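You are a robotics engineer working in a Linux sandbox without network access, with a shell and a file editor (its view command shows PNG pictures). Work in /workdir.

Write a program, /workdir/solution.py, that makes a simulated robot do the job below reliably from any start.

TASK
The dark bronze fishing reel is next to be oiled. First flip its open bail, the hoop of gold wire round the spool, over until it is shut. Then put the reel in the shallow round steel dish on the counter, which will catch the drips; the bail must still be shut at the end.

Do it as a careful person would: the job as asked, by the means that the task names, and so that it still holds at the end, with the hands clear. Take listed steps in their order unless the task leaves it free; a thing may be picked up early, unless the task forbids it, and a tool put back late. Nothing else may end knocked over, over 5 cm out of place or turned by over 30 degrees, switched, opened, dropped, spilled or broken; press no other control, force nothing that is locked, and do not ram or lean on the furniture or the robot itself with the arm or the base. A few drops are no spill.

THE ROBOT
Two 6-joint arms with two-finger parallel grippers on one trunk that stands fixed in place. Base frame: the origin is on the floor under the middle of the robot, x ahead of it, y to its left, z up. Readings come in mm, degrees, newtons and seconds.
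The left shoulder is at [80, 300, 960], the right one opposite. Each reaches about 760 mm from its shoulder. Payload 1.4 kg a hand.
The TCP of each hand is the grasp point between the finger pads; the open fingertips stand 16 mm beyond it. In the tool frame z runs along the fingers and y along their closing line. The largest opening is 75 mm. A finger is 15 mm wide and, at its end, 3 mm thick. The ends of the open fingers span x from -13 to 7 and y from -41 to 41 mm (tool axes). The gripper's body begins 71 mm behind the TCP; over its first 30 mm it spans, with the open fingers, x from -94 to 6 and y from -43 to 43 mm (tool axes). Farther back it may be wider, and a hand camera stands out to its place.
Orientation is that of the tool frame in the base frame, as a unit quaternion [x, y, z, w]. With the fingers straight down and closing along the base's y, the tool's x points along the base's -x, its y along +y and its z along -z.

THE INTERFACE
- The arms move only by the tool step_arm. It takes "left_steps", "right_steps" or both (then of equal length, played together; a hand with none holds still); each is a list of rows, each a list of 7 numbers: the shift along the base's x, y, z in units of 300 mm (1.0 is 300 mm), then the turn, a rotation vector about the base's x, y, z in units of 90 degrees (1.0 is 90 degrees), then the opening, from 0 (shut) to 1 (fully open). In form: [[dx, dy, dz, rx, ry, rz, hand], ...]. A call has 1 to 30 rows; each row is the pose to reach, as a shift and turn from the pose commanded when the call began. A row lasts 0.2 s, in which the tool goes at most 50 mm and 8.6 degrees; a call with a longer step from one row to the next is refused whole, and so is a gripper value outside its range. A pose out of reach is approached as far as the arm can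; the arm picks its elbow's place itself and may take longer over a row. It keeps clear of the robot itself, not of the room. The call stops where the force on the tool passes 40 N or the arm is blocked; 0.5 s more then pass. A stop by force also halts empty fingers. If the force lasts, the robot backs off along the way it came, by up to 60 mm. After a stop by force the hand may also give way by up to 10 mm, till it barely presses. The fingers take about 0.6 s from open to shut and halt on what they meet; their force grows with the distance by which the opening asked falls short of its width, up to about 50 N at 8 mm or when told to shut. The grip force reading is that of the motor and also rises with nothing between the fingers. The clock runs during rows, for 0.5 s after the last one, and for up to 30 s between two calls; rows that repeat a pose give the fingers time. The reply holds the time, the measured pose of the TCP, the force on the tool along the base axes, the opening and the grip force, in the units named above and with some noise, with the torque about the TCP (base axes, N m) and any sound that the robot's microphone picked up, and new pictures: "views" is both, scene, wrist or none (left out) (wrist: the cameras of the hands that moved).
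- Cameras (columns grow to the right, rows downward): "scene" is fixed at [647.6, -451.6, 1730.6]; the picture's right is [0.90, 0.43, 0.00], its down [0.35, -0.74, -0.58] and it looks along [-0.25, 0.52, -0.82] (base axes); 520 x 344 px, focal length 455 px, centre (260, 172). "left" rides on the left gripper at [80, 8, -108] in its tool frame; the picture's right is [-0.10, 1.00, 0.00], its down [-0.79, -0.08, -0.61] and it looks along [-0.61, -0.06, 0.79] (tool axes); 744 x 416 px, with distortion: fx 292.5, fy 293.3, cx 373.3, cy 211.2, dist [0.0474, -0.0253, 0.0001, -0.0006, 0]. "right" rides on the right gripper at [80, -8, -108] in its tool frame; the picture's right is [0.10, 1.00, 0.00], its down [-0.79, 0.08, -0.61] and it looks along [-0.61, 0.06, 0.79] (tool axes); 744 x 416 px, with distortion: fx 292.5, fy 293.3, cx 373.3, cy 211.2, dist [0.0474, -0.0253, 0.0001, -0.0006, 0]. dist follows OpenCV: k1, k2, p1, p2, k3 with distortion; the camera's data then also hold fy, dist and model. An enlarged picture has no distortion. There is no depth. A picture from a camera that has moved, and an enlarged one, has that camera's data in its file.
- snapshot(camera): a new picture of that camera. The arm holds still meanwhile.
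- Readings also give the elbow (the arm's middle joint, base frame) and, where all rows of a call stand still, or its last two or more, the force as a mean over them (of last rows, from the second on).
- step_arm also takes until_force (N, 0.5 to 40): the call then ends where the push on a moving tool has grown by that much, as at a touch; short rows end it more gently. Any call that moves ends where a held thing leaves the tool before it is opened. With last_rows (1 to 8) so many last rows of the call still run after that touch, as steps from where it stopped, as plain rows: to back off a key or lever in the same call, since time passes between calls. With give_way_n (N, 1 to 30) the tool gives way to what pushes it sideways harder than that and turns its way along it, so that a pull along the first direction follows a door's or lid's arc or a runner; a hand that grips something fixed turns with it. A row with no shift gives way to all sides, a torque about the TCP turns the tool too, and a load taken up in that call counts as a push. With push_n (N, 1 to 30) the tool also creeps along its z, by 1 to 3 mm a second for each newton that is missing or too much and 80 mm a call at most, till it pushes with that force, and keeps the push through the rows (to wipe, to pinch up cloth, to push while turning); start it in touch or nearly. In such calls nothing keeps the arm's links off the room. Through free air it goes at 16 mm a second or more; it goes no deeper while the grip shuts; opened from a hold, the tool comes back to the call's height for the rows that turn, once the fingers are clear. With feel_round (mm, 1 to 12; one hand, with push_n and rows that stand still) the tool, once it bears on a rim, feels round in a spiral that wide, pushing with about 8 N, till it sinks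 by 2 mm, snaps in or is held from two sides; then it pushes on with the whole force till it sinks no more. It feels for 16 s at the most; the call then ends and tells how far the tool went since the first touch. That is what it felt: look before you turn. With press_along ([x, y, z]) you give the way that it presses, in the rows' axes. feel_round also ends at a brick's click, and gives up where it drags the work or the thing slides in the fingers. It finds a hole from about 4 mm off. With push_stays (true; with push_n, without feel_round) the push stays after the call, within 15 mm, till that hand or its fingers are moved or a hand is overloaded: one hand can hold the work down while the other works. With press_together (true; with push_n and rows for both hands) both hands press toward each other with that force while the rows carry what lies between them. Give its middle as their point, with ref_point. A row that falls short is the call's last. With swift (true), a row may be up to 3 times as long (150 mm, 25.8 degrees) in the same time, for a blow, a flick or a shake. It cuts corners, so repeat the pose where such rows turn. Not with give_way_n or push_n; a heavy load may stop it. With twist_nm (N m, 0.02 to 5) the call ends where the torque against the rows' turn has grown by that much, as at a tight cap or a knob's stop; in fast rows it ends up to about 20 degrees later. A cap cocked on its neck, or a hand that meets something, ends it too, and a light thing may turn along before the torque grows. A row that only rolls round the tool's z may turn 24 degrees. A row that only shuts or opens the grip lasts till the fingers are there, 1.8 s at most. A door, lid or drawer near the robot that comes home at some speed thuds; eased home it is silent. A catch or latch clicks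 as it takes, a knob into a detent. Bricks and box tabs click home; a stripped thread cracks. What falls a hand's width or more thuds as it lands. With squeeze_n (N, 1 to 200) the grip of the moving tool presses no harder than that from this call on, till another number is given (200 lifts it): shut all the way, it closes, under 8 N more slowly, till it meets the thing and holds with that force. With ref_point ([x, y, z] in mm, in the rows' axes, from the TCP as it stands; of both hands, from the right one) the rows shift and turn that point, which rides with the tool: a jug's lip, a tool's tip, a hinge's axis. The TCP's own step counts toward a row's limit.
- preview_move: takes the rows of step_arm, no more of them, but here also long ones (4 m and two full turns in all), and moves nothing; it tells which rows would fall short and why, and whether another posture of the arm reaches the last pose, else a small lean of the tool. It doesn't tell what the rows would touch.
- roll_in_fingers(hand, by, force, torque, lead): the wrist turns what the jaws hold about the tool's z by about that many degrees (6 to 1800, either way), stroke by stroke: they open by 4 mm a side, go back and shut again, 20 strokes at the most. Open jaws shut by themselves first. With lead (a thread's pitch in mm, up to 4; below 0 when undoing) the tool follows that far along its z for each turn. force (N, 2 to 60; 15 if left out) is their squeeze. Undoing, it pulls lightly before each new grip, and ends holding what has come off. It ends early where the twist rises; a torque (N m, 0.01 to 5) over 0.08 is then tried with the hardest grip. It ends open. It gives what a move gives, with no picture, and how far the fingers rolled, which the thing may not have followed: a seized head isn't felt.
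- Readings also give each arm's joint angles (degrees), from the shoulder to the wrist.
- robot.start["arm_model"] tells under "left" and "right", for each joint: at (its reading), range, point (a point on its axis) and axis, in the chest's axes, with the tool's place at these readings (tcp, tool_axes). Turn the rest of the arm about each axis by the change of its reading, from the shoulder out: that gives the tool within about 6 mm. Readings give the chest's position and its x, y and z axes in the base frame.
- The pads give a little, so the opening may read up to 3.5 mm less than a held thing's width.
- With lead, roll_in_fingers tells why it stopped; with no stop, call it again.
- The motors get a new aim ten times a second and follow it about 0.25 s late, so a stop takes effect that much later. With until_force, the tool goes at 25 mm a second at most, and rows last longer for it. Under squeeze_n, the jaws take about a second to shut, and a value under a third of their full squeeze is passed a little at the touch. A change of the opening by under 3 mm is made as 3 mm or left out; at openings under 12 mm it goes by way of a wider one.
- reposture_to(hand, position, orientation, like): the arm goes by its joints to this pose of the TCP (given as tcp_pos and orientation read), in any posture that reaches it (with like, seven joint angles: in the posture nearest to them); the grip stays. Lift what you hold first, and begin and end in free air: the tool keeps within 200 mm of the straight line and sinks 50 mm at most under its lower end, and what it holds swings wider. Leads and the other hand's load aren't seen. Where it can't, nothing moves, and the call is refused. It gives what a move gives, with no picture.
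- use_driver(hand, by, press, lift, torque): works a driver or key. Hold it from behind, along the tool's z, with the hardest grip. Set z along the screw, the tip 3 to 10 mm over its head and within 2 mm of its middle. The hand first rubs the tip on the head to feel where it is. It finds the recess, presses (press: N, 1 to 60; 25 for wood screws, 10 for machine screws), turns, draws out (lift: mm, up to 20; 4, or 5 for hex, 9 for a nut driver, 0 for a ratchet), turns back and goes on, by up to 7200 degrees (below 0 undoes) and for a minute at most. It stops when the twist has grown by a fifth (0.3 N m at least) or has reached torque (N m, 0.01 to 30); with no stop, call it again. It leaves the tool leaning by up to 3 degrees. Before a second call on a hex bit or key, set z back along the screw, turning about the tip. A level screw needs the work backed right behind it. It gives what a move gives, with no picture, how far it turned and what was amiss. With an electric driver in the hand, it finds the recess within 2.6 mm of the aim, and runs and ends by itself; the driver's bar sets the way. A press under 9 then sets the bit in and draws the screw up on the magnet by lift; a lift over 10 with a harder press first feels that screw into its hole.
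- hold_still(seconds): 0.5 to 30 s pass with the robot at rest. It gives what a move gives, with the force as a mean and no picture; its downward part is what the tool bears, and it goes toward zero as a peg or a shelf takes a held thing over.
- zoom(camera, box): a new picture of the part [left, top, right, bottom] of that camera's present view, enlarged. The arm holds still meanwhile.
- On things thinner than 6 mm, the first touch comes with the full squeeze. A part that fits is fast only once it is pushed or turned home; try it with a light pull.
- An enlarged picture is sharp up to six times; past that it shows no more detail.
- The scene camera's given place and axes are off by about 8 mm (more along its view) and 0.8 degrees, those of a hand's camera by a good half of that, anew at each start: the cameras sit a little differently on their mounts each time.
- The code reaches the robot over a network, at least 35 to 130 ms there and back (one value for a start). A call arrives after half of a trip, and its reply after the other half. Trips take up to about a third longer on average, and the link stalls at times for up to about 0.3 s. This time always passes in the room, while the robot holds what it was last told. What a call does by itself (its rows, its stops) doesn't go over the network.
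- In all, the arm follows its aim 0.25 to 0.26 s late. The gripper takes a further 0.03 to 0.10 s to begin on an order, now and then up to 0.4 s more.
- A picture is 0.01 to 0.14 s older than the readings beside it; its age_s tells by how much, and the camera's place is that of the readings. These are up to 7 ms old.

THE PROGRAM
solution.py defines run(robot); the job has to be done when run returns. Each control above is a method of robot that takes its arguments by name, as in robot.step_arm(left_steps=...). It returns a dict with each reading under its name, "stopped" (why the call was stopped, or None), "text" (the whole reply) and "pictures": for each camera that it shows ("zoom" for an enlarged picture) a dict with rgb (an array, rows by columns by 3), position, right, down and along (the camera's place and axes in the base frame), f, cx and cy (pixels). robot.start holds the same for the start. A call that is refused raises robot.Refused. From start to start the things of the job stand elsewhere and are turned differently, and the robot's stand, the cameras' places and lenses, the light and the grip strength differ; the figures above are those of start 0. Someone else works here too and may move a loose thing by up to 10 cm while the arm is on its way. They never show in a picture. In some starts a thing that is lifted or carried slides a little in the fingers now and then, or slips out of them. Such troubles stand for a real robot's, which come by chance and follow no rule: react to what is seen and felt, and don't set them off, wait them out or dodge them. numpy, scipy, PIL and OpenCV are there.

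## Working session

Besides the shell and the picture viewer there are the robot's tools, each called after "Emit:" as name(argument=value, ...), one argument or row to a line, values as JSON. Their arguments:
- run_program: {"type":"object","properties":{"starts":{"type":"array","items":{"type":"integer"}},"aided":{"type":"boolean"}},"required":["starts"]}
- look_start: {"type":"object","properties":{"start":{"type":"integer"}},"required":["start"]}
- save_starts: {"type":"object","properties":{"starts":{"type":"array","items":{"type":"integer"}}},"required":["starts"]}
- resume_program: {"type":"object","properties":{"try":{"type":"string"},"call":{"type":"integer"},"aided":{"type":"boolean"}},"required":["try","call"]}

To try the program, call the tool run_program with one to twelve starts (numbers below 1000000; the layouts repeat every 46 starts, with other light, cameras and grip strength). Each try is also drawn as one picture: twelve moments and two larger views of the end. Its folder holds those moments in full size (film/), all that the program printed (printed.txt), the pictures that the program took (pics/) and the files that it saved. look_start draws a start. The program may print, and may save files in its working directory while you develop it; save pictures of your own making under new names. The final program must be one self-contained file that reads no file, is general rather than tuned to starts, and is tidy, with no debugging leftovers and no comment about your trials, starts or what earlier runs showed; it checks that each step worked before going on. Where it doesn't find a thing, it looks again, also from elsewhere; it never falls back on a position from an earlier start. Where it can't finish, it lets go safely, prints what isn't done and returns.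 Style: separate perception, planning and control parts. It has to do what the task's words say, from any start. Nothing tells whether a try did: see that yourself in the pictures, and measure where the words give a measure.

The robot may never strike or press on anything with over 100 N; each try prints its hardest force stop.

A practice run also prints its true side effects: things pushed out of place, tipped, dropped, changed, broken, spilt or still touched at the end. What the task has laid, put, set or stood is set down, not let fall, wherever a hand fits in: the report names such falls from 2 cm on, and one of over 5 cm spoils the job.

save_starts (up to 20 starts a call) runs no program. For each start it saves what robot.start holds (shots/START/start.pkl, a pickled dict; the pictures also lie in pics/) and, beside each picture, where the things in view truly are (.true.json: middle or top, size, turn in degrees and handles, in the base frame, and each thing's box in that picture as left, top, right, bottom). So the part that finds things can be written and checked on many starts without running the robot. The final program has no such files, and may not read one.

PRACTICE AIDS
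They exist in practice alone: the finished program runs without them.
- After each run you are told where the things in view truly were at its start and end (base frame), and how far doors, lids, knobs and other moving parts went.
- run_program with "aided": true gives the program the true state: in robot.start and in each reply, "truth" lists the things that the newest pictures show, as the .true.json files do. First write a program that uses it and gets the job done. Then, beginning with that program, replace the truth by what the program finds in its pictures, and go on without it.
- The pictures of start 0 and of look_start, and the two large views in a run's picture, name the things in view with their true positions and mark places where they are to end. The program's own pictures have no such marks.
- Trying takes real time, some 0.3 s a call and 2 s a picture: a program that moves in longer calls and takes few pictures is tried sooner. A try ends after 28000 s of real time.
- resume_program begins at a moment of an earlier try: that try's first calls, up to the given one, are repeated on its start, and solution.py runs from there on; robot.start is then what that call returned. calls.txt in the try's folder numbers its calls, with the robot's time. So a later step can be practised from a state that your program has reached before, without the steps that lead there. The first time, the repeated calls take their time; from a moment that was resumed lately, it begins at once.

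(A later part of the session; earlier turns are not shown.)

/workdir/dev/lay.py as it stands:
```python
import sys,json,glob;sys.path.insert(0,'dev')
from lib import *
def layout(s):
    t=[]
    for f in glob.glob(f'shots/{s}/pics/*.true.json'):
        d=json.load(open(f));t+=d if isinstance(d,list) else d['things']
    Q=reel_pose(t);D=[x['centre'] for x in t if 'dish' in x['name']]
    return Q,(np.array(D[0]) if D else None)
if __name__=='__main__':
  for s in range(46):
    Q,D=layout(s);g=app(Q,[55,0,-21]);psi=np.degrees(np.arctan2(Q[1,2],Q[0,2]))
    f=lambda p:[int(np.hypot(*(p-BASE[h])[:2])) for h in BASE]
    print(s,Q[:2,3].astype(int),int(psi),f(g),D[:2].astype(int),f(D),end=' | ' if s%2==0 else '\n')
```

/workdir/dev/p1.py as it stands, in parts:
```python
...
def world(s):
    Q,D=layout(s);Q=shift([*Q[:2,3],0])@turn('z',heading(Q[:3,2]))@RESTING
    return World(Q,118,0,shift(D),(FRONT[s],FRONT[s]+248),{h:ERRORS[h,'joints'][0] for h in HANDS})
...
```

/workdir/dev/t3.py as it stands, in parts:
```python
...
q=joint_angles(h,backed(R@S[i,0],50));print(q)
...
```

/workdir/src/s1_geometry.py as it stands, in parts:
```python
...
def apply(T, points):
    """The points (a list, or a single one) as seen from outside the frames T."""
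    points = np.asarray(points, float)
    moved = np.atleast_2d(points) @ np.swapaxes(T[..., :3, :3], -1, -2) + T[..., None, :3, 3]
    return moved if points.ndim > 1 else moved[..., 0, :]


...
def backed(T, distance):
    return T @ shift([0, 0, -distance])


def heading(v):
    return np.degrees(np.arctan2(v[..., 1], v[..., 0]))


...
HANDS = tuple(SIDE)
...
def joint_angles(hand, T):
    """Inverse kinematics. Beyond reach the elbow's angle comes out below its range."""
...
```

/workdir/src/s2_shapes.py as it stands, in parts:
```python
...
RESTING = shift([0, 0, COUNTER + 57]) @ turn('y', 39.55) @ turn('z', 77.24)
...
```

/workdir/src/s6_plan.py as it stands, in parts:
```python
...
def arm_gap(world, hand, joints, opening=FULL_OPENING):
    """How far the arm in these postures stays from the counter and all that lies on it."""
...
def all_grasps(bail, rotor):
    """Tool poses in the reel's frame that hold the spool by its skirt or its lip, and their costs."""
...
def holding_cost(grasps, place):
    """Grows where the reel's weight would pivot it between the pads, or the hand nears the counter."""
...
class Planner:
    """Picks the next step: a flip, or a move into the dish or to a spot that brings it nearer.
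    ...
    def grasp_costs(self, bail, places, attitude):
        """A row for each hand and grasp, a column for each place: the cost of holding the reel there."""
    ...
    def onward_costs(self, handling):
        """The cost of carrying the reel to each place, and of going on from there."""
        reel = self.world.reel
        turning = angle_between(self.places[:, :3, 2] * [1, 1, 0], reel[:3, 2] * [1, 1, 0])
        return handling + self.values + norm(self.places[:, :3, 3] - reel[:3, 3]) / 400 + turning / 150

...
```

```bash
cd /workdir; cat dev/x0.py; echo -----; cat dev/x2.py; echo -----; cat dev/p1.py; echo -----; cat dev/dbg.py; echo ----; cat dev/dv.py; echo ----; cat dev/mk.sh; ls dev; ls
```

```text
class Spy:
    def __init__(s,r): s.r=r;s.start=r.start;s.Refused=r.Refused;s.truth=r.start.get('truth');s.n=0;CALLS.append(('start',{},{a:b for a,b in r.start.items() if a!='pictures'}))
    def __getattr__(s,k):
        f=getattr(s.r,k)
        def g(*a,**kw):
            o=f(*a,**kw);s.n+=1;CALLS.append((k,kw,{a:b for a,b in o.items() if a!='pictures'}))
            if o.get('pictures') and o.get('truth'): s.truth=o['truth']
            if o.get('stopped'): print('STOP',s.n,o['stopped'])
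            for l in o['text'].split('\n'):
                if 'out of reach' in l or 'sound' in l or 'heard' in l: print('  !',s.n,l[:150])
            return o
        return g
IMS=[];LOG=[];CALLS=[]
_fit=Eyes.fit
def _fit2(self,picture,name):
    import copy
    b=copy.deepcopy(self.belief);fit,v=_fit(self,picture,name);LOG.append((picture.camera,picture.data,name,b,self.robot.truth))
    IMS.append(overlay(v,self.belief.mesh(name),fit.pose,f'{len(IMS)} {picture.camera} {name} {fit.quality:.2f} {fit.seen:.0f}'));return fit,v
Eyes.fit=_fit2
def dump():
    pickle.dump(CALLS,open('calls.pkl','wb'))
    for k in range(0,len(IMS),20): sheet(IMS[k:k+20],5,f'fits{k//20}.png')
    pickle.dump([(a,b,c,d.__dict__,e) for a,b,c,d,e in LOG],open('log.pkl','wb'))
class X:
    def __init__(s,robot):
        s.r=Spy(robot);s.b=Belief();s.a=Arms(s.r,s.b);s.e=Eyes(s.r,s.b)
        s.b.assume('reel',true_reel(s.r.truth),(.5,.5,1,1,1,1));s.b.assume('dish',shift(true_dish(s.r.truth)),(.3,.3,.1,1,1,.7))
        for h in HANDS:
            T=s.b.tool(h);up=shift([-30,0,max(0,1000-T[2,3])])@T
            s.a.follow(h,[up],FAST);s.a.follow(h,tool_pose(h,joint_line(s.a.posture(h),PARKED[h])),FAST)
    def w(s,reel=True): return World(s.b.place('reel') if reel else None,s.b.bail,s.b.rotor,s.b.place('dish'),{h:s.b.part((h,'joints')) for h in HANDS})
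    def go(s,h,q,op):
        way=route(s.w(),h,s.a.posture(h),q,op);s.a.grips[h]=op;return s.a.follow(h,tool_pose(h,way),FAST)
    def view(s,h,name,q):
        pts=apply(s.b.place(name),s.b.mesh(name).corners[::20])
        s.go(h,viewpoints(s.w(),h,pts,q,75)[0],75);s.a.rest();return s.e.look(h,name)
    def truth(s):
        t={}
        for c in ('scene','right','left'):
            t.update({k['name']:k for k in s.r.snapshot(camera=c).get('truth') or []})
            if all(k in t for k in ('bronze reel rotor','bronze reel grip','parts dish','bronze reel bail')): break
        s.r.truth=list(t.values());return true_reel(s.r.truth),true_parts(s.r.truth)
    def park_other(s,h):
        o=[k for k in HANDS if k!=h][0]
        if abs(s.a.posture(o)-PARKED[o]).max()>15: s.go(o,PARKED[o],75)
    def flip(s):
        b,a,e=s.b,s.a,s.e;S,c=all_sweeps();w=s.w();R=w.reel@turn('z',-w.rotor);best=[]
        for h in HANDS:
            W=R@S;W=np.concatenate([backed(W[:,:1],50),W,backed(W[:,-1:],50)],1);q=joint_angles(h,W);cc=c+strain(w,h,q).max(1)
            cc[np.min([arm_gap(w,h,q[:,0],75),arm_gap(w,h,q[:,1],0)+5],0)<8]=np.inf
            B=hand_balls(0);cc[gap_to_counter(apply(W,B[:,:3]),B[:,3]).min(1)<10]=np.inf
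            best.append((cc.min(),h,cc.argmin()))
        cost,h,i=min(best)
        if not np.isfinite(cost): print('no flip');return False
        P=lambda:b.place('reel')@turn('z',-b.rotor)@S[i]
        s.view(h,'reel',joint_angles(h,backed(P()[0],50)));s.go(h,joint_angles(h,backed(P()[0],50)),75);a.settle(h,backed(P()[0],50));a.rest();e.look(h,'reel')
        a.set_grip(h,0);W=P();a.follow(h,W[:1],SLOW);a.settle(h,W[0]);a.follow(h,W[1:],SLOW);a.follow(h,[backed(W[-1],50)],SLOW)
        Q,p=s.truth();print('flip',h,round(cost,2),p,difference(w.reel,Q) if Q is not None else None);b.bail=0;return True
-----
OFFS=[(-7,21,-3.7,-.5,5.5),(-7,24.5,-3.4,-1.7,6.1),(-7,27,-2.8,-2.7,6.7),(-10,27,-4,-5,8),(-5,26,-3,1,6),(-8,29.5,-1,-3,7.5),(-12,25,-5,-5,8),(-8,32,2,-3,8)]
def lows(Q,ro=0):
    m=reel_mesh(0,ro);return [round(float(apply(Q,P)[:,2].min()-900),1) for P in (m.points_of('body'),m.points_of('foot'),m.points_of('crank')[m.points_of('crank')[:,1]<-70])]
def run(robot):
  try:
    x=X(robot);b,a,e=x.b,x.a,x.e
    if not x.flip(): return
    h='right';x.park_other(h);b.rotor=9
    for off in OFFS:
        Q=b.place('reel');w=x.w();best=[];L=shift([-off[0],-off[1],0])@displaced(RESTING,np.array([off[2],off[3],0,0,0,off[4]]))
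        for args in itertools.product([48],[0,180],[-90,-75,-60],[0,1]):
            G=spool_grasp(*args)
            if hand_gap(reel_tree(0),G,75,10)<3.5: continue
            for psi in range(0,360,15):
                Qt=shift([*w.dish[:2,3],0])@turn('z',psi)@L
                c=strain(w,h,joint_angles(h,np.array([Q@G,backed(Q@G,60),raised(Q@G,40),Qt@G,backed(Qt@G,60),raised(Qt@G,40)]))).sum()+abs(args[2]+90)/50+abs((heading(Q[:3,2])-psi+180)%360-180)/200
                best.append((c,args,psi))
        c,args,psi=min(best);G=spool_grasp(*args);Qt=lambda:shift([*b.place('dish')[:2,3],0])@turn('z',psi)@L
        if off==OFFS[0]:
            x.view(h,'dish',joint_angles(h,backed(Qt()@G,60)))
            x.view(h,'reel',joint_angles(h,backed(Q@G,60)))
        x.go(h,joint_angles(h,backed(b.place('reel')@G,60)),75);a.rest();e.look(h,'reel')
        Q=b.place('reel');T=Q@G;a.follow(h,[backed(T,25)],SLOW);a.settle(h,backed(T,25));a.follow(h,[T],SLOW);a.settle(h,T)
        a.set_grip(h,0);b.assume('reel',Q,(4,4,4,2,2,2),h)
        a.follow(h,[raised(T,3)],SLOW,1.);a.follow(h,[raised(T,40)],SLOW)
        tool=lambda dz:raised(Qt(),dz)@inverse(b.place('reel'))@b.tool(h)
        a.follow(h,tool_pose(h,joint_line(a.posture(h),joint_angles(h,tool(30)))),CARRYING);a.settle(h,tool(30));a.rest()
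        s1=e.look(h,'reel');Q4,_=x.truth();D0=true_dish(x.r.truth);err=difference(Q4,b.place('reel'))
        b.assume('reel',Q4,(1,1,1,1,1,1),h);b.assume('dish',shift(D0),(.3,.3,.1,1,1,.7))
        a.follow(h,[tool(12)],SLOW);a.settle(h,tool(12),.9);T=tool(0);a.follow(h,[T],SLOW);d3=difference(T,b.tool(h))
        a.go_limp(h,3);a.go_limp(h);a.set_grip(h,75);d6=difference(T,b.tool(h))
        b.assume('reel',Qt(),(4,4,4,3,3,3));a.follow(h,[backed(b.tool(h),60)],SLOW);a.rest(1)
        Q5,p=x.truth();D=true_dish(x.r.truth);b.rotor=round(p.get('ro',b.rotor))
        F=shift(Q5[:3,3])@turn('z',heading(Q5[:3,2]))
        print(off,s1,'err',err,'down',d3[3:],d6[3:],'\n   got',apply(inverse(F),D)[:2],difference(RESTING,inverse(turn('z',heading(Q5[:3,2])))@Q5)[[0,1,5]],lows(Q5,b.rotor),b.rotor,'dish',(F[:3,:3].T@(D-D0))[:2])
        b.assume('reel',Q5,(2,2,3,3,3,2))
  finally: dump()
-----
exec(open('/workdir/dev/dv.py').read())
FRONT=dict(enumerate([469,341,328,336,387,357,350,350,354,346,495,317,357,449,343,390,337,347,433,329,465,344,573,510,316,541,338,556,342,339,519,352,406,338,356,350,433,513,340,373,353,357,476,412,346,548]))
def world(s):
    Q,D=layout(s);Q=shift([*Q[:2,3],0])@turn('z',heading(Q[:3,2]))@RESTING
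    return World(Q,118,0,shift(D),(FRONT[s],FRONT[s]+248),{h:ERRORS[h,'joints'][0] for h in HANDS})
def describe(w,st):
    T=w.reel@(st.stroke[0] if isinstance(st,Flip) else st.grasp);d=-T[:3,2]
    az=(heading(d)-heading(w.reel[:3,2])+180)%360-180;s='%s(%d,%d'%(st.hand[0],az,np.degrees(np.arcsin(d[2])))
    if isinstance(st,Flip): return 'F'+s+')'
    return ('S' if apply(st.grasp,[-7,0,2])[2]<30 else 'L')+s+')->'+('dish' if st.carry.into_dish else '%d,%d,%d'%(*st.carry.target[:2,3],heading(st.carry.target[:3,2])))
def play(w):
    out=[];t=time.time()
    for k in range(6):
        c,st=Planner(w,0).next_step()
        if st is None or not np.isfinite(c): out.append('STUCK');break
        out.append('%.1f '%c+describe(w,st))
        if isinstance(st,Flip): w=w._replace(bail=0)
        elif st.carry.into_dish: break
        else: w=w._replace(reel=st.carry.target)
    return ' | '.join(out)+' %ds'%(time.time()-t)
if __name__=='__main__':
  for s in eval(sys.argv[1]):
    w=world(s);print(s,'%d,%d,%d'%(*w.reel[:2,3],heading(w.reel[:3,2])),play(w),flush=True)
-----

import pickle,time
np.set_printoptions(precision=1,suppress=True,linewidth=200)
def true_reel(truth):
    T={x['name'].replace('bronze reel','').strip():x for x in truth or []}
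    if 'rotor' not in T: return None
    Z=-unit(T['rotor']['axis']);o=np.array(T['rotor']['pivot'])
    if 'crank' in T: Y=-np.array(T['crank']['axis']);X=np.cross(Y,Z)
    elif 'grip' in T: Y=np.array(T['grip']['axis']);X=np.cross(Y,Z)
    elif '' in T:
        X=unit(np.array(T['']['centre'])-o);X=unit(X-Z*(X@Z));X=Rotation.from_rotvec(-Z*np.arctan2(3.5,39.3)).apply(X);Y=np.cross(Z,X)
    else: return None
    U,_,V=np.linalg.svd(np.c_[X,Y,Z]);return pose(U@V,o)
def true_dish(truth):
    D=[x['centre'] for x in truth or [] if 'dish' in x['name']]
    return np.array([D[0][0],D[0][1],D[0][2]-11.]) if D else None
def true_parts(truth): return {x['name'].replace('bronze reel ','')[:2]:x['now'] for x in truth or [] if 'now' in x}
def layout(s):
    import glob,json
    t=[]
    for f in glob.glob(f'/workdir/shots/{s}/pics/*.true.json'):
        d=json.load(open(f));t+=d if isinstance(d,list) else d['things']
    return true_reel(t),true_dish(t)
def overlay(v,m,X,txt='',size=300):
    X=inverse(v.frame)@X;i,n,L,_=v.outline(m,X);P=apply(X,m.points[i]);D=m.pieces[i]@X[:3,:3].T/4;k=size/v.size
    o=(255*(v.rgb[:,:,::-1]/max(v.rgb.max(),1))**.7).astype(np.uint8);o[~v.valid]//=2;o=np.ascontiguousarray(cv2.resize(o,(size,size),interpolation=cv2.INTER_AREA))
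    f=lambda P:np.round(((v.pixels(P)+.5)*k-.5)*16).astype(int)
    for a,b in zip(f(P-D),f(P+D)): cv2.line(o,tuple(a),tuple(b),(0,255,0),1,cv2.LINE_AA,4)
    cv2.putText(o,txt,(3,14),0,.45,(0,0,255),1,cv2.LINE_AA)
    return o
def sheet(ims,nc,name='/workdir/viz/a.png'):
    ims=list(ims)
    while len(ims)%nc: ims.append(ims[0]*0)
    cv2.imwrite(name,np.vstack([np.hstack(ims[i:i+nc]) for i in range(0,len(ims),nc)]))
----
import sys,glob,pickle,json,time,os
_src=''.join(open(f).read() for f in sorted(glob.glob('/workdir/src/s*.py')))
exec(compile(_src,'src','exec'))
exec(open('/workdir/dev/dbg.py').read())
----
#!/bin/bash
cd /workdir; cat src/s[1-7]*.py dev/dbg.py dev/x0.py dev/$1.py > solution.py; python3 -m py_compile solution.py
bundle.py
dbg.py
dv.py
e1.py
e2.py
e3.py
err.py
errfit.py
fing.py
fit0.pkl
fit1.pkl
frame.py
g.py
lay.py
lib.py
mk.sh
model0.py
model1.py
mont.py
p1.py
rect.py
s6_old.py
servo.py
servo2.py
sheet.py
sim.py
t1.py
t10.py
t11.py
t2.py
t3.py
t4.py
t5.py
t6.py
t7.py
t8.py
t9.py
top.py
vis.py
x0.py
x1.py
x2.py
__pycache__
dev
pics
runs
shots
solution.py
src
start0
viz
```

```bash
cd /workdir; (python3 dev/p1.py "range(0,46,2)" > /tmp/pa.txt 2>&1 &); python3 dev/p1.py "range(1,46,2)" > /tmp/pb.txt 2>&1; sleep 5; cat /tmp/pa.txt /tmp/pb.txt | sort -n
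```

```text
0 551,26,-26 10.8 Fr(-81,12) | STUCK 11s
1 621,113,58 7.9 Fl(64,15) | 6.3 Ll(67,21)->dish 11s
2 436,65,-85 5.9 Fr(-34,9) | 5.9 Lr(-64,40)->dish 1s
3 464,-10,-63 5.8 Fr(-56,15) | 5.5 Lr(-64,40)->dish 1s
4 477,139,115 6.0 Fl(14,6) | 6.3 Ll(55,31)->dish 1s
5 577,219,19 STUCK 1s
6 502,176,171 5.7 Fl(-33,20) | 6.2 Lr(61,37)->dish 1s
7 577,175,32 STUCK 1s
8 534,-24,-134 5.5 Fr(-33,20) | 5.6 Lr(0,50)->dish 1s
9 603,183,105 5.9 Fl(26,13) | 6.1 Ll(55,31)->dish 1s
10 571,231,95 7.4 Fl(50,9) | 6.9 Ll(67,21)->dish 0s
11 528,25,126 5.7 Fl(8,8) | 5.5 Ll(23,49)->dish 1s
12 610,123,30 STUCK 0s
13 658,210,35 STUCK 0s
14 562,65,-141 5.7 Fr(-23,1) | 5.5 Ll(-64,40)->dish 1s
15 556,118,-79 6.3 Fr(-63,11) | 5.9 Lr(-78,30)->dish 1s
16 616,13,-2 STUCK 0s
17 549,48,78 7.0 Fl(26,13) | 6.4 Ll(67,21)->dish 1s
18 521,69,39 8.5 Fl(64,15) | 6.2 Ll(67,21)->dish 1s
19 523,135,39 8.7 Fl(70,20) | 6.3 Ll(67,21)->dish 1s
20 650,164,-89 7.2 Fl(-67,16) | 7.6 Ll(-64,18)->dish 1s
21 637,196,5 STUCK 0s
22 660,107,-41 STUCK 0s
23 770,99,46 STUCK 0s
24 539,202,39 10.0 Fl(75,15) | 7.2 Ll(74,27)->dish 1s
25 641,152,53 8.9 Fl(64,15) | 7.2 Ll(67,21)->dish 1s
26 619,152,-20 STUCK 1s
27 684,172,-39 STUCK 0s
28 460,20,-131 5.5 Fr(-33,20) | 5.7 Lr(0,50)->dish 1s
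29 583,176,80 6.6 Fl(62,1) | 6.0 Ll(61,37)->dish 1s
30 553,163,-167 5.7 Fl(-1,11) | 5.6 Ll(-64,40)->dish 1s
31 605,27,56 7.2 Fl(62,1) | 6.4 Ll(67,21)->dish 1s
32 587,125,-50 8.7 Fr(-69,20) | 7.6 Lr(-64,18)->dish 1s
33 529,87,-90 5.8 Fr(-56,15) | 5.6 Lr(-64,40)->dish 1s
34 538,12,-109 5.8 Fr(-1,11) | 5.9 Lr(-64,40)->dish 1s
35 639,203,-27 STUCK 0s
36 557,35,90 5.7 Fl(26,13) | 5.6 Ll(61,37)->dish 1s
37 651,170,-46 STUCK 0s
38 572,-7,-95 5.8 Fr(-56,15) | 5.6 Lr(-64,40)->dish 1s
39 544,114,126 5.5 Fl(8,8) | 5.5 Ll(23,49)->dish 1s
40 420,121,-140 5.7 Fr(-13,15) | 5.9 Lr(0,50)->dish 1s
41 484,177,30 10.8 Fl(79,10) | 7.0 Ll(81,33)->dish 1s
42 575,201,151 7.4 Fl(-13,15) | 7.5 Lr(61,15)->dish 1s
43 551,58,41 8.3 Fl(64,15) | 6.2 Ll(67,21)->dish 1s
44 643,109,-36 STUCK 0s
45 620,166,-100 6.9 Fl(-60,6) | 6.9 Lr(-64,18)->dish 1s
```

```bash
cd /workdir; cat > dev/p2.py <<'E'
exec(open('/workdir/dev/p1.py').read().split("if __name__")[0])
for s in (5,16,23,0):
    w=world(s)
    if s==0: w=w._replace(bail=0)
    P=Planner(w,0)
    print(s,'spots',len(P.places),'finite values',np.isfinite(P.values).sum(),'options',len(P.options))
    pk=P.grasp_costs(w.bail,w.reel[None],w.reel)[:,0]
    on=P.onward_costs(P.table).min(1)
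    print(' pick finite',np.isfinite(pk).sum(),'onward finite',np.isfinite(on).sum(),'both',np.isfinite(pk+on).sum())
    for i in np.argsort(pk+on)[:5]:
        h,g=P.options[i]
        if not np.isfinite(pk[i]+on[i]): break
        T=np.array([backed(w.reel@g,b) for b in (0,25,55)]);q=joint_angles(h,T)
        print('  ',h,round(pk[i],1),round(on[i],1),arm_gap(w._replace(reel=None),h,q),q[0])
G,c=all_grasps(118,0);hc=holding_cost(G,RESTING);ok=np.isfinite(hc)
print(len(G),ok.sum())
for g,a,b in zip(G[ok],c[ok],hc[ok]):
    d=-(RESTING@g)[:3,2];print('%d az %d el %d c %.1f %.1f'%(apply(g,[-7,0,2])[2],heading(d),np.degrees(np.arcsin(d[2])),a,b),end=' | ')
E
python3 dev/p2.py
```

```text
5 spots 1098 finite values 912 options 32
 pick finite 0 onward finite 32 both 0
16 spots 1195 finite values 1023 options 32
 pick finite 0 onward finite 32 both 0
23 spots 1378 finite values 941 options 32
 pick finite 0 onward finite 32 both 0
0 spots 1167 finite values 900 options 142
 pick finite 1 onward finite 142 both 1
   right 2.2 2.6 [-11.4  -8.3   4. ] [ 16.1  48.6  71.9 -15.4 -62.   26.2]
50 16
14 az 37 el 36 c 2.5 0.1 | 14 az -135 el 30 c 0.4 0.7 | 14 az -115 el 38 c 1.0 0.6 | 14 az -125 el 25 c 0.0 1.1 | 14 az -106 el 32 c 0.1 0.3 | 14 az -69 el 46 c 2.6 0.4 | 14 az -85 el 36 c 2.4 0.2 | 14 az -97 el 25 c 0.0 0.7 | 14 az -97 el 25 c 2.0 0.1 | 48 az -107 el 14 c 1.3 1.3 | 48 az -89 el 19 c 1.7 0.4 | 48 az -71 el 24 c 2.1 0.0 | 48 az -82 el 13 c 0.2 0.2 | 48 az -64 el 18 c 2.3 0.3 | 48 az -58 el 12 c 1.8 1.8 | 14 az 33 el 32 c 1.2 0.0 | 
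```

```bash
cd /workdir; cat > dev/p2.py <<'E'
exec(open('/workdir/dev/p1.py').read().split("if __name__")[0])
G,c=all_grasps(118,0);hc=holding_cost(G,RESTING);ok=np.isfinite(hc)
for s in (5,16,23):
    w=world(s);print(s,w.reel[:2,3],heading(w.reel[:3,2]))
    for g in G[ok]:
        d=-(RESTING@g)[:3,2]
        print('  %d az %d el %d'%(apply(g,[-7,0,2])[2],heading(d),np.degrees(np.arcsin(d[2]))),*[joint_angles(h,w.reel@g).round() for h in HANDS])
E
python3 dev/p2.py; python3 - <<'E'
import pickle
d=pickle.load(open('/workdir/shots/0/start.pkl','rb'))
for j in d['arm_model']['left']['joints'] if isinstance(d['arm_model']['left'],dict) else d['arm_model']['left']: print(j)
E
```

```text
5 [577. 219.] 19.280099432702155
  14 az 37 el 36 [  6.  85.  -3. 139.  38. -87.] [ 49.  90.  -3. 146.   6. -56.]
  14 az -135 el 30 [-26.  56.  51.  74. -60. 116.] [  41.   71.   29.   23.  -19. -165.]
  14 az -115 el 38 [-25.  82.  -3. 123. -48.  98.] [  38.   84.   -3.   58.  -34. -176.]
  14 az -125 el 25 [-27.  85.  -3. 119. -62.  98.] [  39.   75.   24.   21.  -31. -166.]
  14 az -106 el 32 [-25.  86.  -3. 134. -48.  84.] [ 35.  85.  -3.  58. -46. 179.]
  14 az -69 el 46 [-19.  83.  -3. 139. -21.  82.] [ 34.  83.  -3. 105. -44. 141.]
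  14 az -85 el 36 [-22.  86.  -3. 141. -34.  78.] [ 34.  84.  -3.  86. -52. 154.]
  14 az -97 el 25 [-24.  89.  -3. 145. -47.  72.] [ 34.  87.  -3.  58. -56. 174.]
  14 az -97 el 25 [ -20.   85.   -3.  146.  -50. -104.] [ 34.  84.  -3.  61. -56.  -6.]
  48 az -107 el 14 [-25.  91.  -3. 153. -61.  64.] [  34.   90.   -3.   28.  -55. -164.]
  48 az -89 el 19 [-22.  90.  -3. 155. -45.  62.] [ 32.  87.  -3.  65. -67. 165.]
  48 az -71 el 24 [-19.  89.  -3. 156. -30.  59.] [ 31.  87.  -3. 110. -65. 120.]
  48 az -82 el 13 [-21.  93.  -3. 163. -41.  52.] [ 31.  88.  -3.  77. -76. 150.]
  48 az -64 el 18 [-18.  92.  -3. 161. -26.  51.] [ 31.  89.  -3. 128. -67.  95.]
  48 az -58 el 12 [-16.  94.  -3. 166. -22.  44.] [ 31.  93.  -3. 147. -66.  70.]
  14 az 33 el 32 [  6.  87.  -3. 143.  38. -75.] [ 48.  91.  -3. 149.   4. -47.]
16 [616.  13.] -2.683775159455868
  14 az 37 el 36 [-15.  87.  -3. 137.  38. -86.] [ 32.  89.  -3. 147.   2. -52.]
  14 az -135 el 30 [-41.  84.  -3.  88. -59. 129.] [  27.   40.   87.   -6.  -13. -161.]
  14 az -115 el 38 [-41.  84.  -3. 115. -50. 107.] [  22.   46.   67.   22.  -30. -171.]
  14 az -125 el 25 [-42.  87.  -3. 105. -64. 112.] [  23.   42.   88.  -11.  -25. -162.]
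  14 az -106 el 32 [-41.  87.  -3. 127. -52.  92.] [  19.   49.   65.   21.  -42. -175.]
  14 az -69 el 46 [-36.  85.  -3. 136. -24.  86.] [ 17.  80.  -3. 103. -44. 147.]
  14 az -85 el 36 [-39.  87.  -3. 137. -37.  82.] [ 17.  82.  -3.  83. -51. 161.]
  14 az -97 el 25 [-41.  90.  -3. 140. -51.  77.] [  17.   55.   59.   23.  -53. -179.]
  14 az -97 el 25 [-37.  86.  -3. 140. -53. -98.] [ 17.  81.  -3.  59. -53.   1.]
  48 az -107 el 14 [-41.  91.  -3. 146. -65.  71.] [  18.   51.   73.  -12.  -50. -160.]
  48 az -89 el 19 [-39.  91.  -3. 152. -49.  65.] [ 15.  85.  -3.  59. -64. 174.]
  48 az -71 el 24 [-37.  90.  -3. 154. -34.  62.] [ 14.  84.  -3. 104. -66. 129.]
  48 az -82 el 13 [-39.  93.  -3. 161. -45.  54.] [ 14.  87.  -3.  64. -74. 165.]
  48 az -64 el 18 [-36.  92.  -3. 160. -30.  53.] [ 13.  87.  -3. 122. -69. 104.]
  48 az -58 el 12 [-35.  94.  -3. 165. -25.  45.] [ 13.  91.  -3. 143. -69.  76.]
  14 az 33 el 32 [-15.  89.  -3. 142.  37. -74.] [ 31.  90.  -3. 150.  -0. -44.]
23 [770.  99.] 46.285027938611016
  14 az 37 el 36 [  -4.   85.   -3.  102.   53. -136.] [ 38.  90.  -3. 137.  35. -82.]
  14 az -135 el 30 [-27.  90.  -3. 132. -50.  70.] [ 19.  88.  -3.  68. -55. 150.]
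  14 az -115 el 38 [-25.  89.  -3. 137. -34.  68.] [ 19.  87.  -3.  99. -52. 124.]
  14 az -125 el 25 [-26.  92.  -3. 143. -46.  61.] [ 18.  89.  -3.  80. -63. 138.]
  14 az -106 el 32 [-24.  91.  -3. 145. -30.  61.] [ 18.  88.  -3. 113. -56. 108.]
  14 az -69 el 46 [-18.  88.  -3. 140.  -4.  61.] [ 21.  87.  -3. 130. -29.  93.]
  14 az -85 el 36 [-21.  90.  -3. 145. -15.  59.] [ 20.  89.  -3. 129. -43.  92.]
  14 az -97 el 25 [-23.  93.  -3. 152. -26.  54.] [ 18.  91.  -3. 128. -58.  91.]
  14 az -97 el 25 [ -19.   89.   -3.  154.  -29. -124.] [ 21.  88.  -3. 128. -59. -85.]
  48 az -107 el 14 [-23.  94.  -3. 161. -37.  48.] [ 18.  91.  -3. 127. -73.  91.]
  48 az -89 el 19 [-21.  93.  -3. 159. -22.  49.] [ 19.  92.  -3. 144. -57.  74.]
  48 az -71 el 24 [-17.  92.  -3. 157.  -7.  48.] [ 21.  91.  -3. 149. -41.  67.]
  48 az -82 el 13 [-19.  95.  -3. 165. -16.  45.] [ 19.  94.  -3. 157. -53.  59.]
  48 az -64 el 18 [-16.  93.  -3. 162.  -2.  43.] [ 21.  93.  -3. 157. -37.  57.]
  48 az -58 el 12 [-15.  95.  -3. 166.   3.  38.] [ 22.  95.  -3. 163. -33.  47.]
  14 az 33 el 32 [  -3.   87.   -3.  108.   56. -121.] [ 38.  91.  -3. 142.  34. -70.]Traceback (most recent call last):
  File "<stdin>", line 3, in <module>
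KeyError: 'joints'
```

```bash
cd /workdir; grep -n "def stem_grasp" -A14 dev/s6_old.py; grep -n "def spool_grasp" -A8 dev/s6_old.py; grep -n "def all_grasps" -A25 dev/s6_old.py; cat dev/x1.py; ls runs | tail -30
```

```text
61:def stem_grasp(along, around, lean, flipped):
62-    """The tool's pose in the reel's frame when it holds the stem `along` mm from the rotor's axis."""
63-    sections = np.array(next(part.sections for part in REEL if part.name == 'stem'))
64-    middle = np.stack(np.broadcast_arrays(along, 0, np.interp(along, sections[:, 0], sections[:, 2])), -1)
65-    return (shift(middle) @ turn('y', -10) @ turn('x', around) @ turn('y', lean) @ turn('z', 180 * flipped)
66-            @ shift([7, 0, -2]))
67-
68-
69-def joint_line(start, end):
70-    return np.linspace(start, end, int(abs(end - start).max() / 2.5) + 2)
71-
72-
73-def route(world, hand, start, end, opening):
74-    """Postures along a free way between two postures, or None."""
75-    def is_free(first, last):
121:def spool_grasp(along, around, lean, flipped):
122-    middle = np.stack(np.broadcast_arrays(0, 0, along), -1)
123-    return (shift(middle) @ turn('y', -90) @ turn('x', around) @ turn('y', lean) @ turn('z', 180 * flipped)
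124-            @ shift([7, 0, -2]))
125-
126-
127-def in_cone(random, count, half_angle):
128-    """Random turns whose z axes lie within a cone round z."""
129-    tilt = np.degrees(np.arccos(random.uniform(np.cos(np.radians(half_angle)), 1, count)))
def run(robot):
  try:
    x=X(robot);b,a,e=x.b,x.a,x.e
    if not x.flip(): return
    S,P=stem_grasp,spool_grasp;n=0
    for fn,args in [(P,(48,0,-90,0)),(P,(48,180,-90,1)),(P,(48,180,-46,1)),(P,(48,150,-46,1)),(P,(48,135,-24,1)),(P,(48,165,-24,1)),(P,(48,15,-46,1)),(P,(48,30,-90,0)),(P,(48,330,-90,0)),(P,(48,0,-68,0)),(P,(48,180,-68,0)),(P,(48,180,-68,1)),(P,(12,150,0,0)),(P,(12,140,-20,0))]:
        Q=b.place('reel');w=x.w();G=fn(*args);op=30 if fn is S else 75
        c={h:strain(w,h,joint_angles(h,np.array([Q@G,backed(Q@G,60),raised(Q@G,40)]))).sum() for h in HANDS};h=min(c,key=c.get)
        if not np.isfinite(c[h]) or arm_gap(w,h,joint_angles(h,Q@G),op)<2: continue
        x.park_other(h)
        ok=x.view(h,'reel',joint_angles(h,backed(Q@G,60)))
        x.go(h,joint_angles(h,backed(b.place('reel')@G,60)),op);a.settle(h,backed(b.place('reel')@G,60));a.rest();e.look(h,'reel')
        Q=b.place('reel');T=Q@G;a.follow(h,[T],SLOW);a.settle(h,T);Q0,p=x.truth()
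        if Q0 is None: Q0=Q
        a.set_grip(h,0);a.rest();G0=inverse(b.tool(h))@Q0;f0=np.array(a.reply[h+'_force']);b.assume('reel',Q,(4,4,4,2,2,2),h)
        a.follow(h,[raised(T,45)],SLOW);a.rest(1);Q2,p=x.truth();held=e.look(h,'reel')
        if Q2 is None: Q2=b.tool(h)@G0
        print(args,h,ok,b.openings[h],'in tool',difference(G0,inverse(b.tool(h))@Q2),p.get('ro'),p.get('gr'),'seen',held,difference(Q2,b.place('reel')))
        T=raised(Q,2)@inverse(b.place('reel'))@b.tool(h);a.follow(h,[raised(T,8)],SLOW);a.settle(h,raised(T,8));d0=difference(raised(T,8),b.tool(h));a.follow(h,[T],SLOW);d1=difference(T,b.tool(h));Qa,_=x.truth()
        a.set_grip(h,op);Qb,_=x.truth();print('   ',d0,d1,difference(Q,Qa),difference(Q,Qb),difference(T,b.tool(h)));a.follow(h,[backed(T,60)],SLOW);Q5,p=x.truth();b.rotor=round(p.get('ro',b.rotor))
        if Q5 is not None: print('   down',difference(Q,Q5))
        b.assume('reel',Q if Q5 is None else Q5,(.6,.6,5,4,4,1))
        n+=1
        if n>2: break
  finally: dump()
002_start1
005_start1
005_start10
005_start2
005_start3
006_start41
007_start41
008_start52
009_start11
009_start2
010_start41
011_start11
011_start12
012_start28
012_start30
013_start28
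014_start28
015_start28
016_start28
017_start28
```

```bash
cd /workdir; cat dev/top.py | head -40; python3 - <<'E'
import pickle
d=pickle.load(open('/workdir/shots/0/start.pkl','rb'))
print(d['arm_model']['left'])
E
```

```text
import sys;sys.path.insert(0,'dev')
from lay import *
ims=[]
for s in map(int,sys.argv[1:]):
    d=pickle.load(open(f'shots/{s}/start.pkl','rb'));p=d['pictures']['scene']
    xs=np.arange(1000,250,-2.5);ys=np.arange(550,-550,-2.5);Y,X=np.meshgrid(ys,xs)
    uv=proj(p,np.stack([X,Y,X*0+900],-1)).astype(np.float32)
    im=cv2.remap(p['rgb'][:,:,::-1],uv[...,0],uv[...,1],cv2.INTER_LINEAR);cv2.putText(im,str(s),(3,20),0,.7,(0,0,255),2);ims.append(im)
cv2.imwrite('viz/a.png',np.vstack([np.hstack(ims[i:i+3]) for i in range(0,len(ims),3)]))
{'at': [0.3, 26.76, 0.0, 93.22, 59.55, 90.44, -0.24], 'range': [[-148.0, 173.0], [-88.0, 118.0], [0.0, 0.0], [2.0, 175.0], [-88.0, 88.0], [2.0, 178.0], [-118.0, 118.0]], 'point': [[60.0, 300.0, -40.9], [80.0, 299.9, 0.0], [80.0, 299.9, 0.0], [198.9, 299.3, 235.7], [441.1, 298.0, 165.2], [481.2, 297.8, 91.6], [441.9, 298.3, 56.0]], 'axis': [[0.0, 0.0, -1.0], [0.0052, 1.0, 0.0], [0.0, 0.0, 0.0], [0.0052, 1.0, 0.0], [0.0052, 1.0, 0.0], [1.0, -0.0052, 0.008], [-0.0081, -0.0077, 0.9999]], 'slides': [False, False, False, False, False, False, False], 'tcp': [399.0, 299.7, -75.4], 'tool_axes': [[-0.9999, 0.0093, -0.008], [0.0092, 0.9999, 0.0077], [0.0081, 0.0077, -0.9999]]}
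```

```bash
cd /workdir; for d in runs/01[0-3]*; do echo == $d; cut -c1-220 $d/printed.txt | head -24; done
```

```text
== runs/010_start41
none 180
none 135
grasp 90 70 0 0 [-25.9   3.1 132.8  -0.5 -29.9  62.7]
True
 est [ 0.   0.3 -0.3  0.7 -0.8  0.3] tool [-0.1  0.3  0.1  0.2 -0.6  0.2]
 shut 16.8 [ 0.2  0.2 -0.9  0.   0.   0. ] {'ba': 118.0, 'ro': -2.7, 'cr': -0.5, 'an': -22.0, 'gr': 1.7, 'sm': 0.0}
 lift 16.8 [ 16.1   2.8   2.8   4.7  -1.3 -24. ] {'ba': 118.0, 'ro': -3.5, 'cr': -0.7, 'an': -22.0, 'gr': 85.7, 'sm': 0.0} [-0.9, 0.1, -3.2]
 held est [-16.2  -2.8  -2.2  -4.    0.5  24.2]
 wait [0. 0. 0. 0. 0. 0.] {'ba': 118.0, 'ro': -3.6, 'cr': -0.7, 'an': -22.0, 'gr': 85.8, 'sm': 0.0}
 down [ 4.1  0.8  3.   8.3  4.8 -0.3] [-0.  -0.2  5.6  5.3 10.8 -0.3] {'ba': 118.0, 'ro': -0.3, 'an': -22.0, 'cr': -0.1, 'gr': 99.9, 'sm': 0.0}
none 225
== runs/011_start11
stem_ (54, 90, -40, 0) right True 12.4 53.4 in tool [-0.9 -0.5 -1.   1.2 -0.2  1.4] 6.0 69.1 -7.7
stem_ (54, 105, -40, 0) right True 12.4 53.0 in tool [ 1.3 18.7 -0.1 14.9 -0.5 19.2] 12.1 196.5 -4.0
stem_ (50, 165, -40, 1) left True 13.6 52.9 in tool [ 4.1 -6.5  9.7 -1.  11.5  6.9] 18.6 174.1 -4.8
stem_ (54, 180, -20, 1) left True 10.2 52.9 in tool [-0.3 -0.5  0.8 -0.8 -0.2  2.6] 17.5 161.9 -8.1
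stem_ (50, 180, -40, 1) left False 12.1 52.9 in tool [-0.8 -1.9  1.1 -2.6  1.9  3.9] 25.7 191.6 -7.2
stem_ (54, 195, -20, 1) left False 10.8 53.0 in tool [-7.7 -0.3  0.9 -2.1  0.1  0.6] 42.3 248.2 -6.5
== runs/011_start12
stem_ (54, 75, 0, 1) left True 12.3 60.0 in tool [-1.4 -0.  -0.4 -0.5  1.   1.3] 0.5 33.2 -4.9
stem_ (54, 75, -30, 0) left True 11.7 60.5 in tool [ 0.7  0.1 -0.1 -0.3 -1.7  0.8] -0.9 58.7 -6.9
stem_ (54, 90, -40, 0) left True 13.0 60.3 in tool [-0.1 13.4  2.6 10.  -1.3 14.4] -0.6 150.0 -5.0
stem_ (54, 105, -40, 0) left True 11.9 59.9 in tool [ 0.   0.6  0.2  0.7 -1.4  1.3] 11.3 192.8 -5.6
== runs/012_start28
flip right 0.46 {'ba': -0.0, 'ro': -3.3, 'gr': 3.1, 'cr': -0.6, 'an': -22.0, 'la': -0.0, 'me': -0.0} [0. 0. 0. 1. 1. 0.]
(48, 0, -90, 0) right True 56.8 in tool [ 0.2  0.6 -1.4 -0.7 -0.9 -0.3] -3.4 10.3 seen True [ 0.3  0.2  0.4 -1.3 -1.3  0.2]
   down [-0.1 -0.2 -1.5 12.7  6.5  0.5]
(48, 180, -90, 1) right True 57.2 in tool [ 0.2  0.2  0.  -0.4 -0.5 -0.4] -3.2 10.6 seen True [ 0.4  0.  -0.1 -1.3 -0.2 -0.3]
   down [-0.6 -0.2  2.9  6.5  2.7  0. ]
(48, 180, -46, 1) left True 57.6 in tool [ 0.4 -3.1 -0.7 -0.1  0.1  0.4] -3.5 9.8 seen True [-0.9 -0.2  1.7 -4.6  1.8 -0.4]
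   down [ 0.8 -0.2 -1.6 14.9  2.2 -0.2]
(48, 150, -46, 1) left True 57.2 in tool [  2.3 -13.2  -1.   -6.8  -1.9   4.9] -3.4 9.6 seen True [-0.1 -0.5  1.6 -2.4  2.4 -0.5]
   down [  0.1  -0.  -11.1   9.9 -10.8   0.7]
(48, 135, -24, 1) left True 55.6 in tool [-1.5 -1.6  0.3  1.4 -4.9 -2.7] 8.7 0.3 seen True [-0.7  0.8  0.4  0.2  0.6 -2. ]
   down [ 0.1 -0.4  0.   4.5 -1.1  0.8]
== runs/012_start30
flip right 0.75 {'ba': -0.0, 'ro': -3.3, 'gr': 2.3, 'cr': -0.6} [-0.4  0.  -0.4  0.   0.   0. ]
(48, 0, -90, 0) left True 57.5 in tool [ 0.8  0.  -0.   1.2  0.3  1.3] -3.5 2.3 seen True [0.5 0.2 0.1 0.5 0.7 0.8]
   down [-0.6 -0.4  0.7  6.8 -3.1 -0.2]
(48, 180, -90, 1) left True 57.5 in tool [ 0.5  0.1  0.  -0.1 -0.3  1.1] -2.2 10.4 seen True [ 0.3  0.  -0.4  1.1  1.7  0.7]
   down [-0.5  0.   0.2 11.3 -3.2 -0.5]
(48, 180, -46, 1) left True 57.5 in tool [ 0.1 -0.8 -0.3 -0.  -1.5  0.1] -1.3 11.7 seen True [ 0.3 -0.  -1.   2.6  0.4 -0. ]
   down [ 0.1 -0.2  4.6 14.9 -5.2 -0.1]
(48, 150, -46, 1) left True 57.2 in tool [ 0.5 -3.9 -0.3 -2.1 -0.3  2.7] -0.4 27.3 seen True [-0.5 -0.  -1.4  0.1 -1.1  0.1]
   down [ 0.  -0.2 -6.6  5.3 -8.   0.3]
(48, 30, -90, 0) left True 57.0 in tool [ 0.5 -0.7 -0.  -0.7 -2.5 -0.6] -0.4 28.8 seen True [ 0.6 -0.5 -0.9  0.8  1.1  0.8]
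   down [-0.6  0.1  2.8  7.5 -0.8 -0.1]
== runs/013_start28
flip right 0.46 {'ba': -0.0, 'ro': -3.3, 'gr': 3.5, 'cr': -0.6, 'an': -22.0, 'la': -0.0, 'me': -0.0} [0.4 0.1 0.3 1.  1.  0. ]
(48, 0, -90, 0) right True 56.8 in tool [ 0.5  0.  -0.8  1.4 -0.3  0.7] -3.5 3.5 seen True [ 0.3  0.1  0.4 -1.5 -2.1 -0.2]
    [ 0.2 -0.1 -0.   0.3  0.5 -0.1] [ 0.2 -0.1 -0.  -0.6 -0.3  0.7] [-0.5 -0.2 -0.7  0.7  1.6  1.5] [ 0.3 -0.1 -0.7  4.7  4.6  0.5] [ 2.1 -1.5  0.5  3.3  4.6 10.4]
   down [ 0.   0.   1.4 10.7  5.6  0.5]
(48, 180, -90, 1) right True 57.2 in tool [ 0.1 -0.5 -0.3  0.5 -0.1  0.2] -3.5 4.0 seen True [ 0.8  0.4 -0.2 -1.3 -2.   0. ]
    [ 0.2  0.   0.  -0.   0.8 -0.8] [ 0.2  0.1 -0.1 -0.3 -0.4  1.7] [-0.6  0.   0.5  0.4  2.8  2.1] [-4.6  5.5  1.2  1.4  3.8  4.1] [ 2.1 -3.3  0.3  5.6  4.8 18.2]
   down [-0.4 -0.2  2.5 -6.6 -7.2  0.1]
(48, 180, -46, 1) left True 57.6 in tool [ 0.7 -2.7 -0.1 -0.1  0.2  0.7] -0.7 4.6 seen True [-1.   0.2  2.4 -5.6  3.7 -0.6]
    [-0.2 -0.   0.1  1.   0.2  1.4] [-0.3 -0.2  0.   0.2 -1.2  3.7] [ 0.6 -0.4 -2.3  6.4 -4.9  5.9] [ 0.8 -0.5 -1.8  8.4 -5.9 -0.1] [-0.4 -1.5  0.3  3.7 -2.1  7.3]
   down [ 0.8 -0.5 -1.8  9.4 -3.9 -0.1]
```

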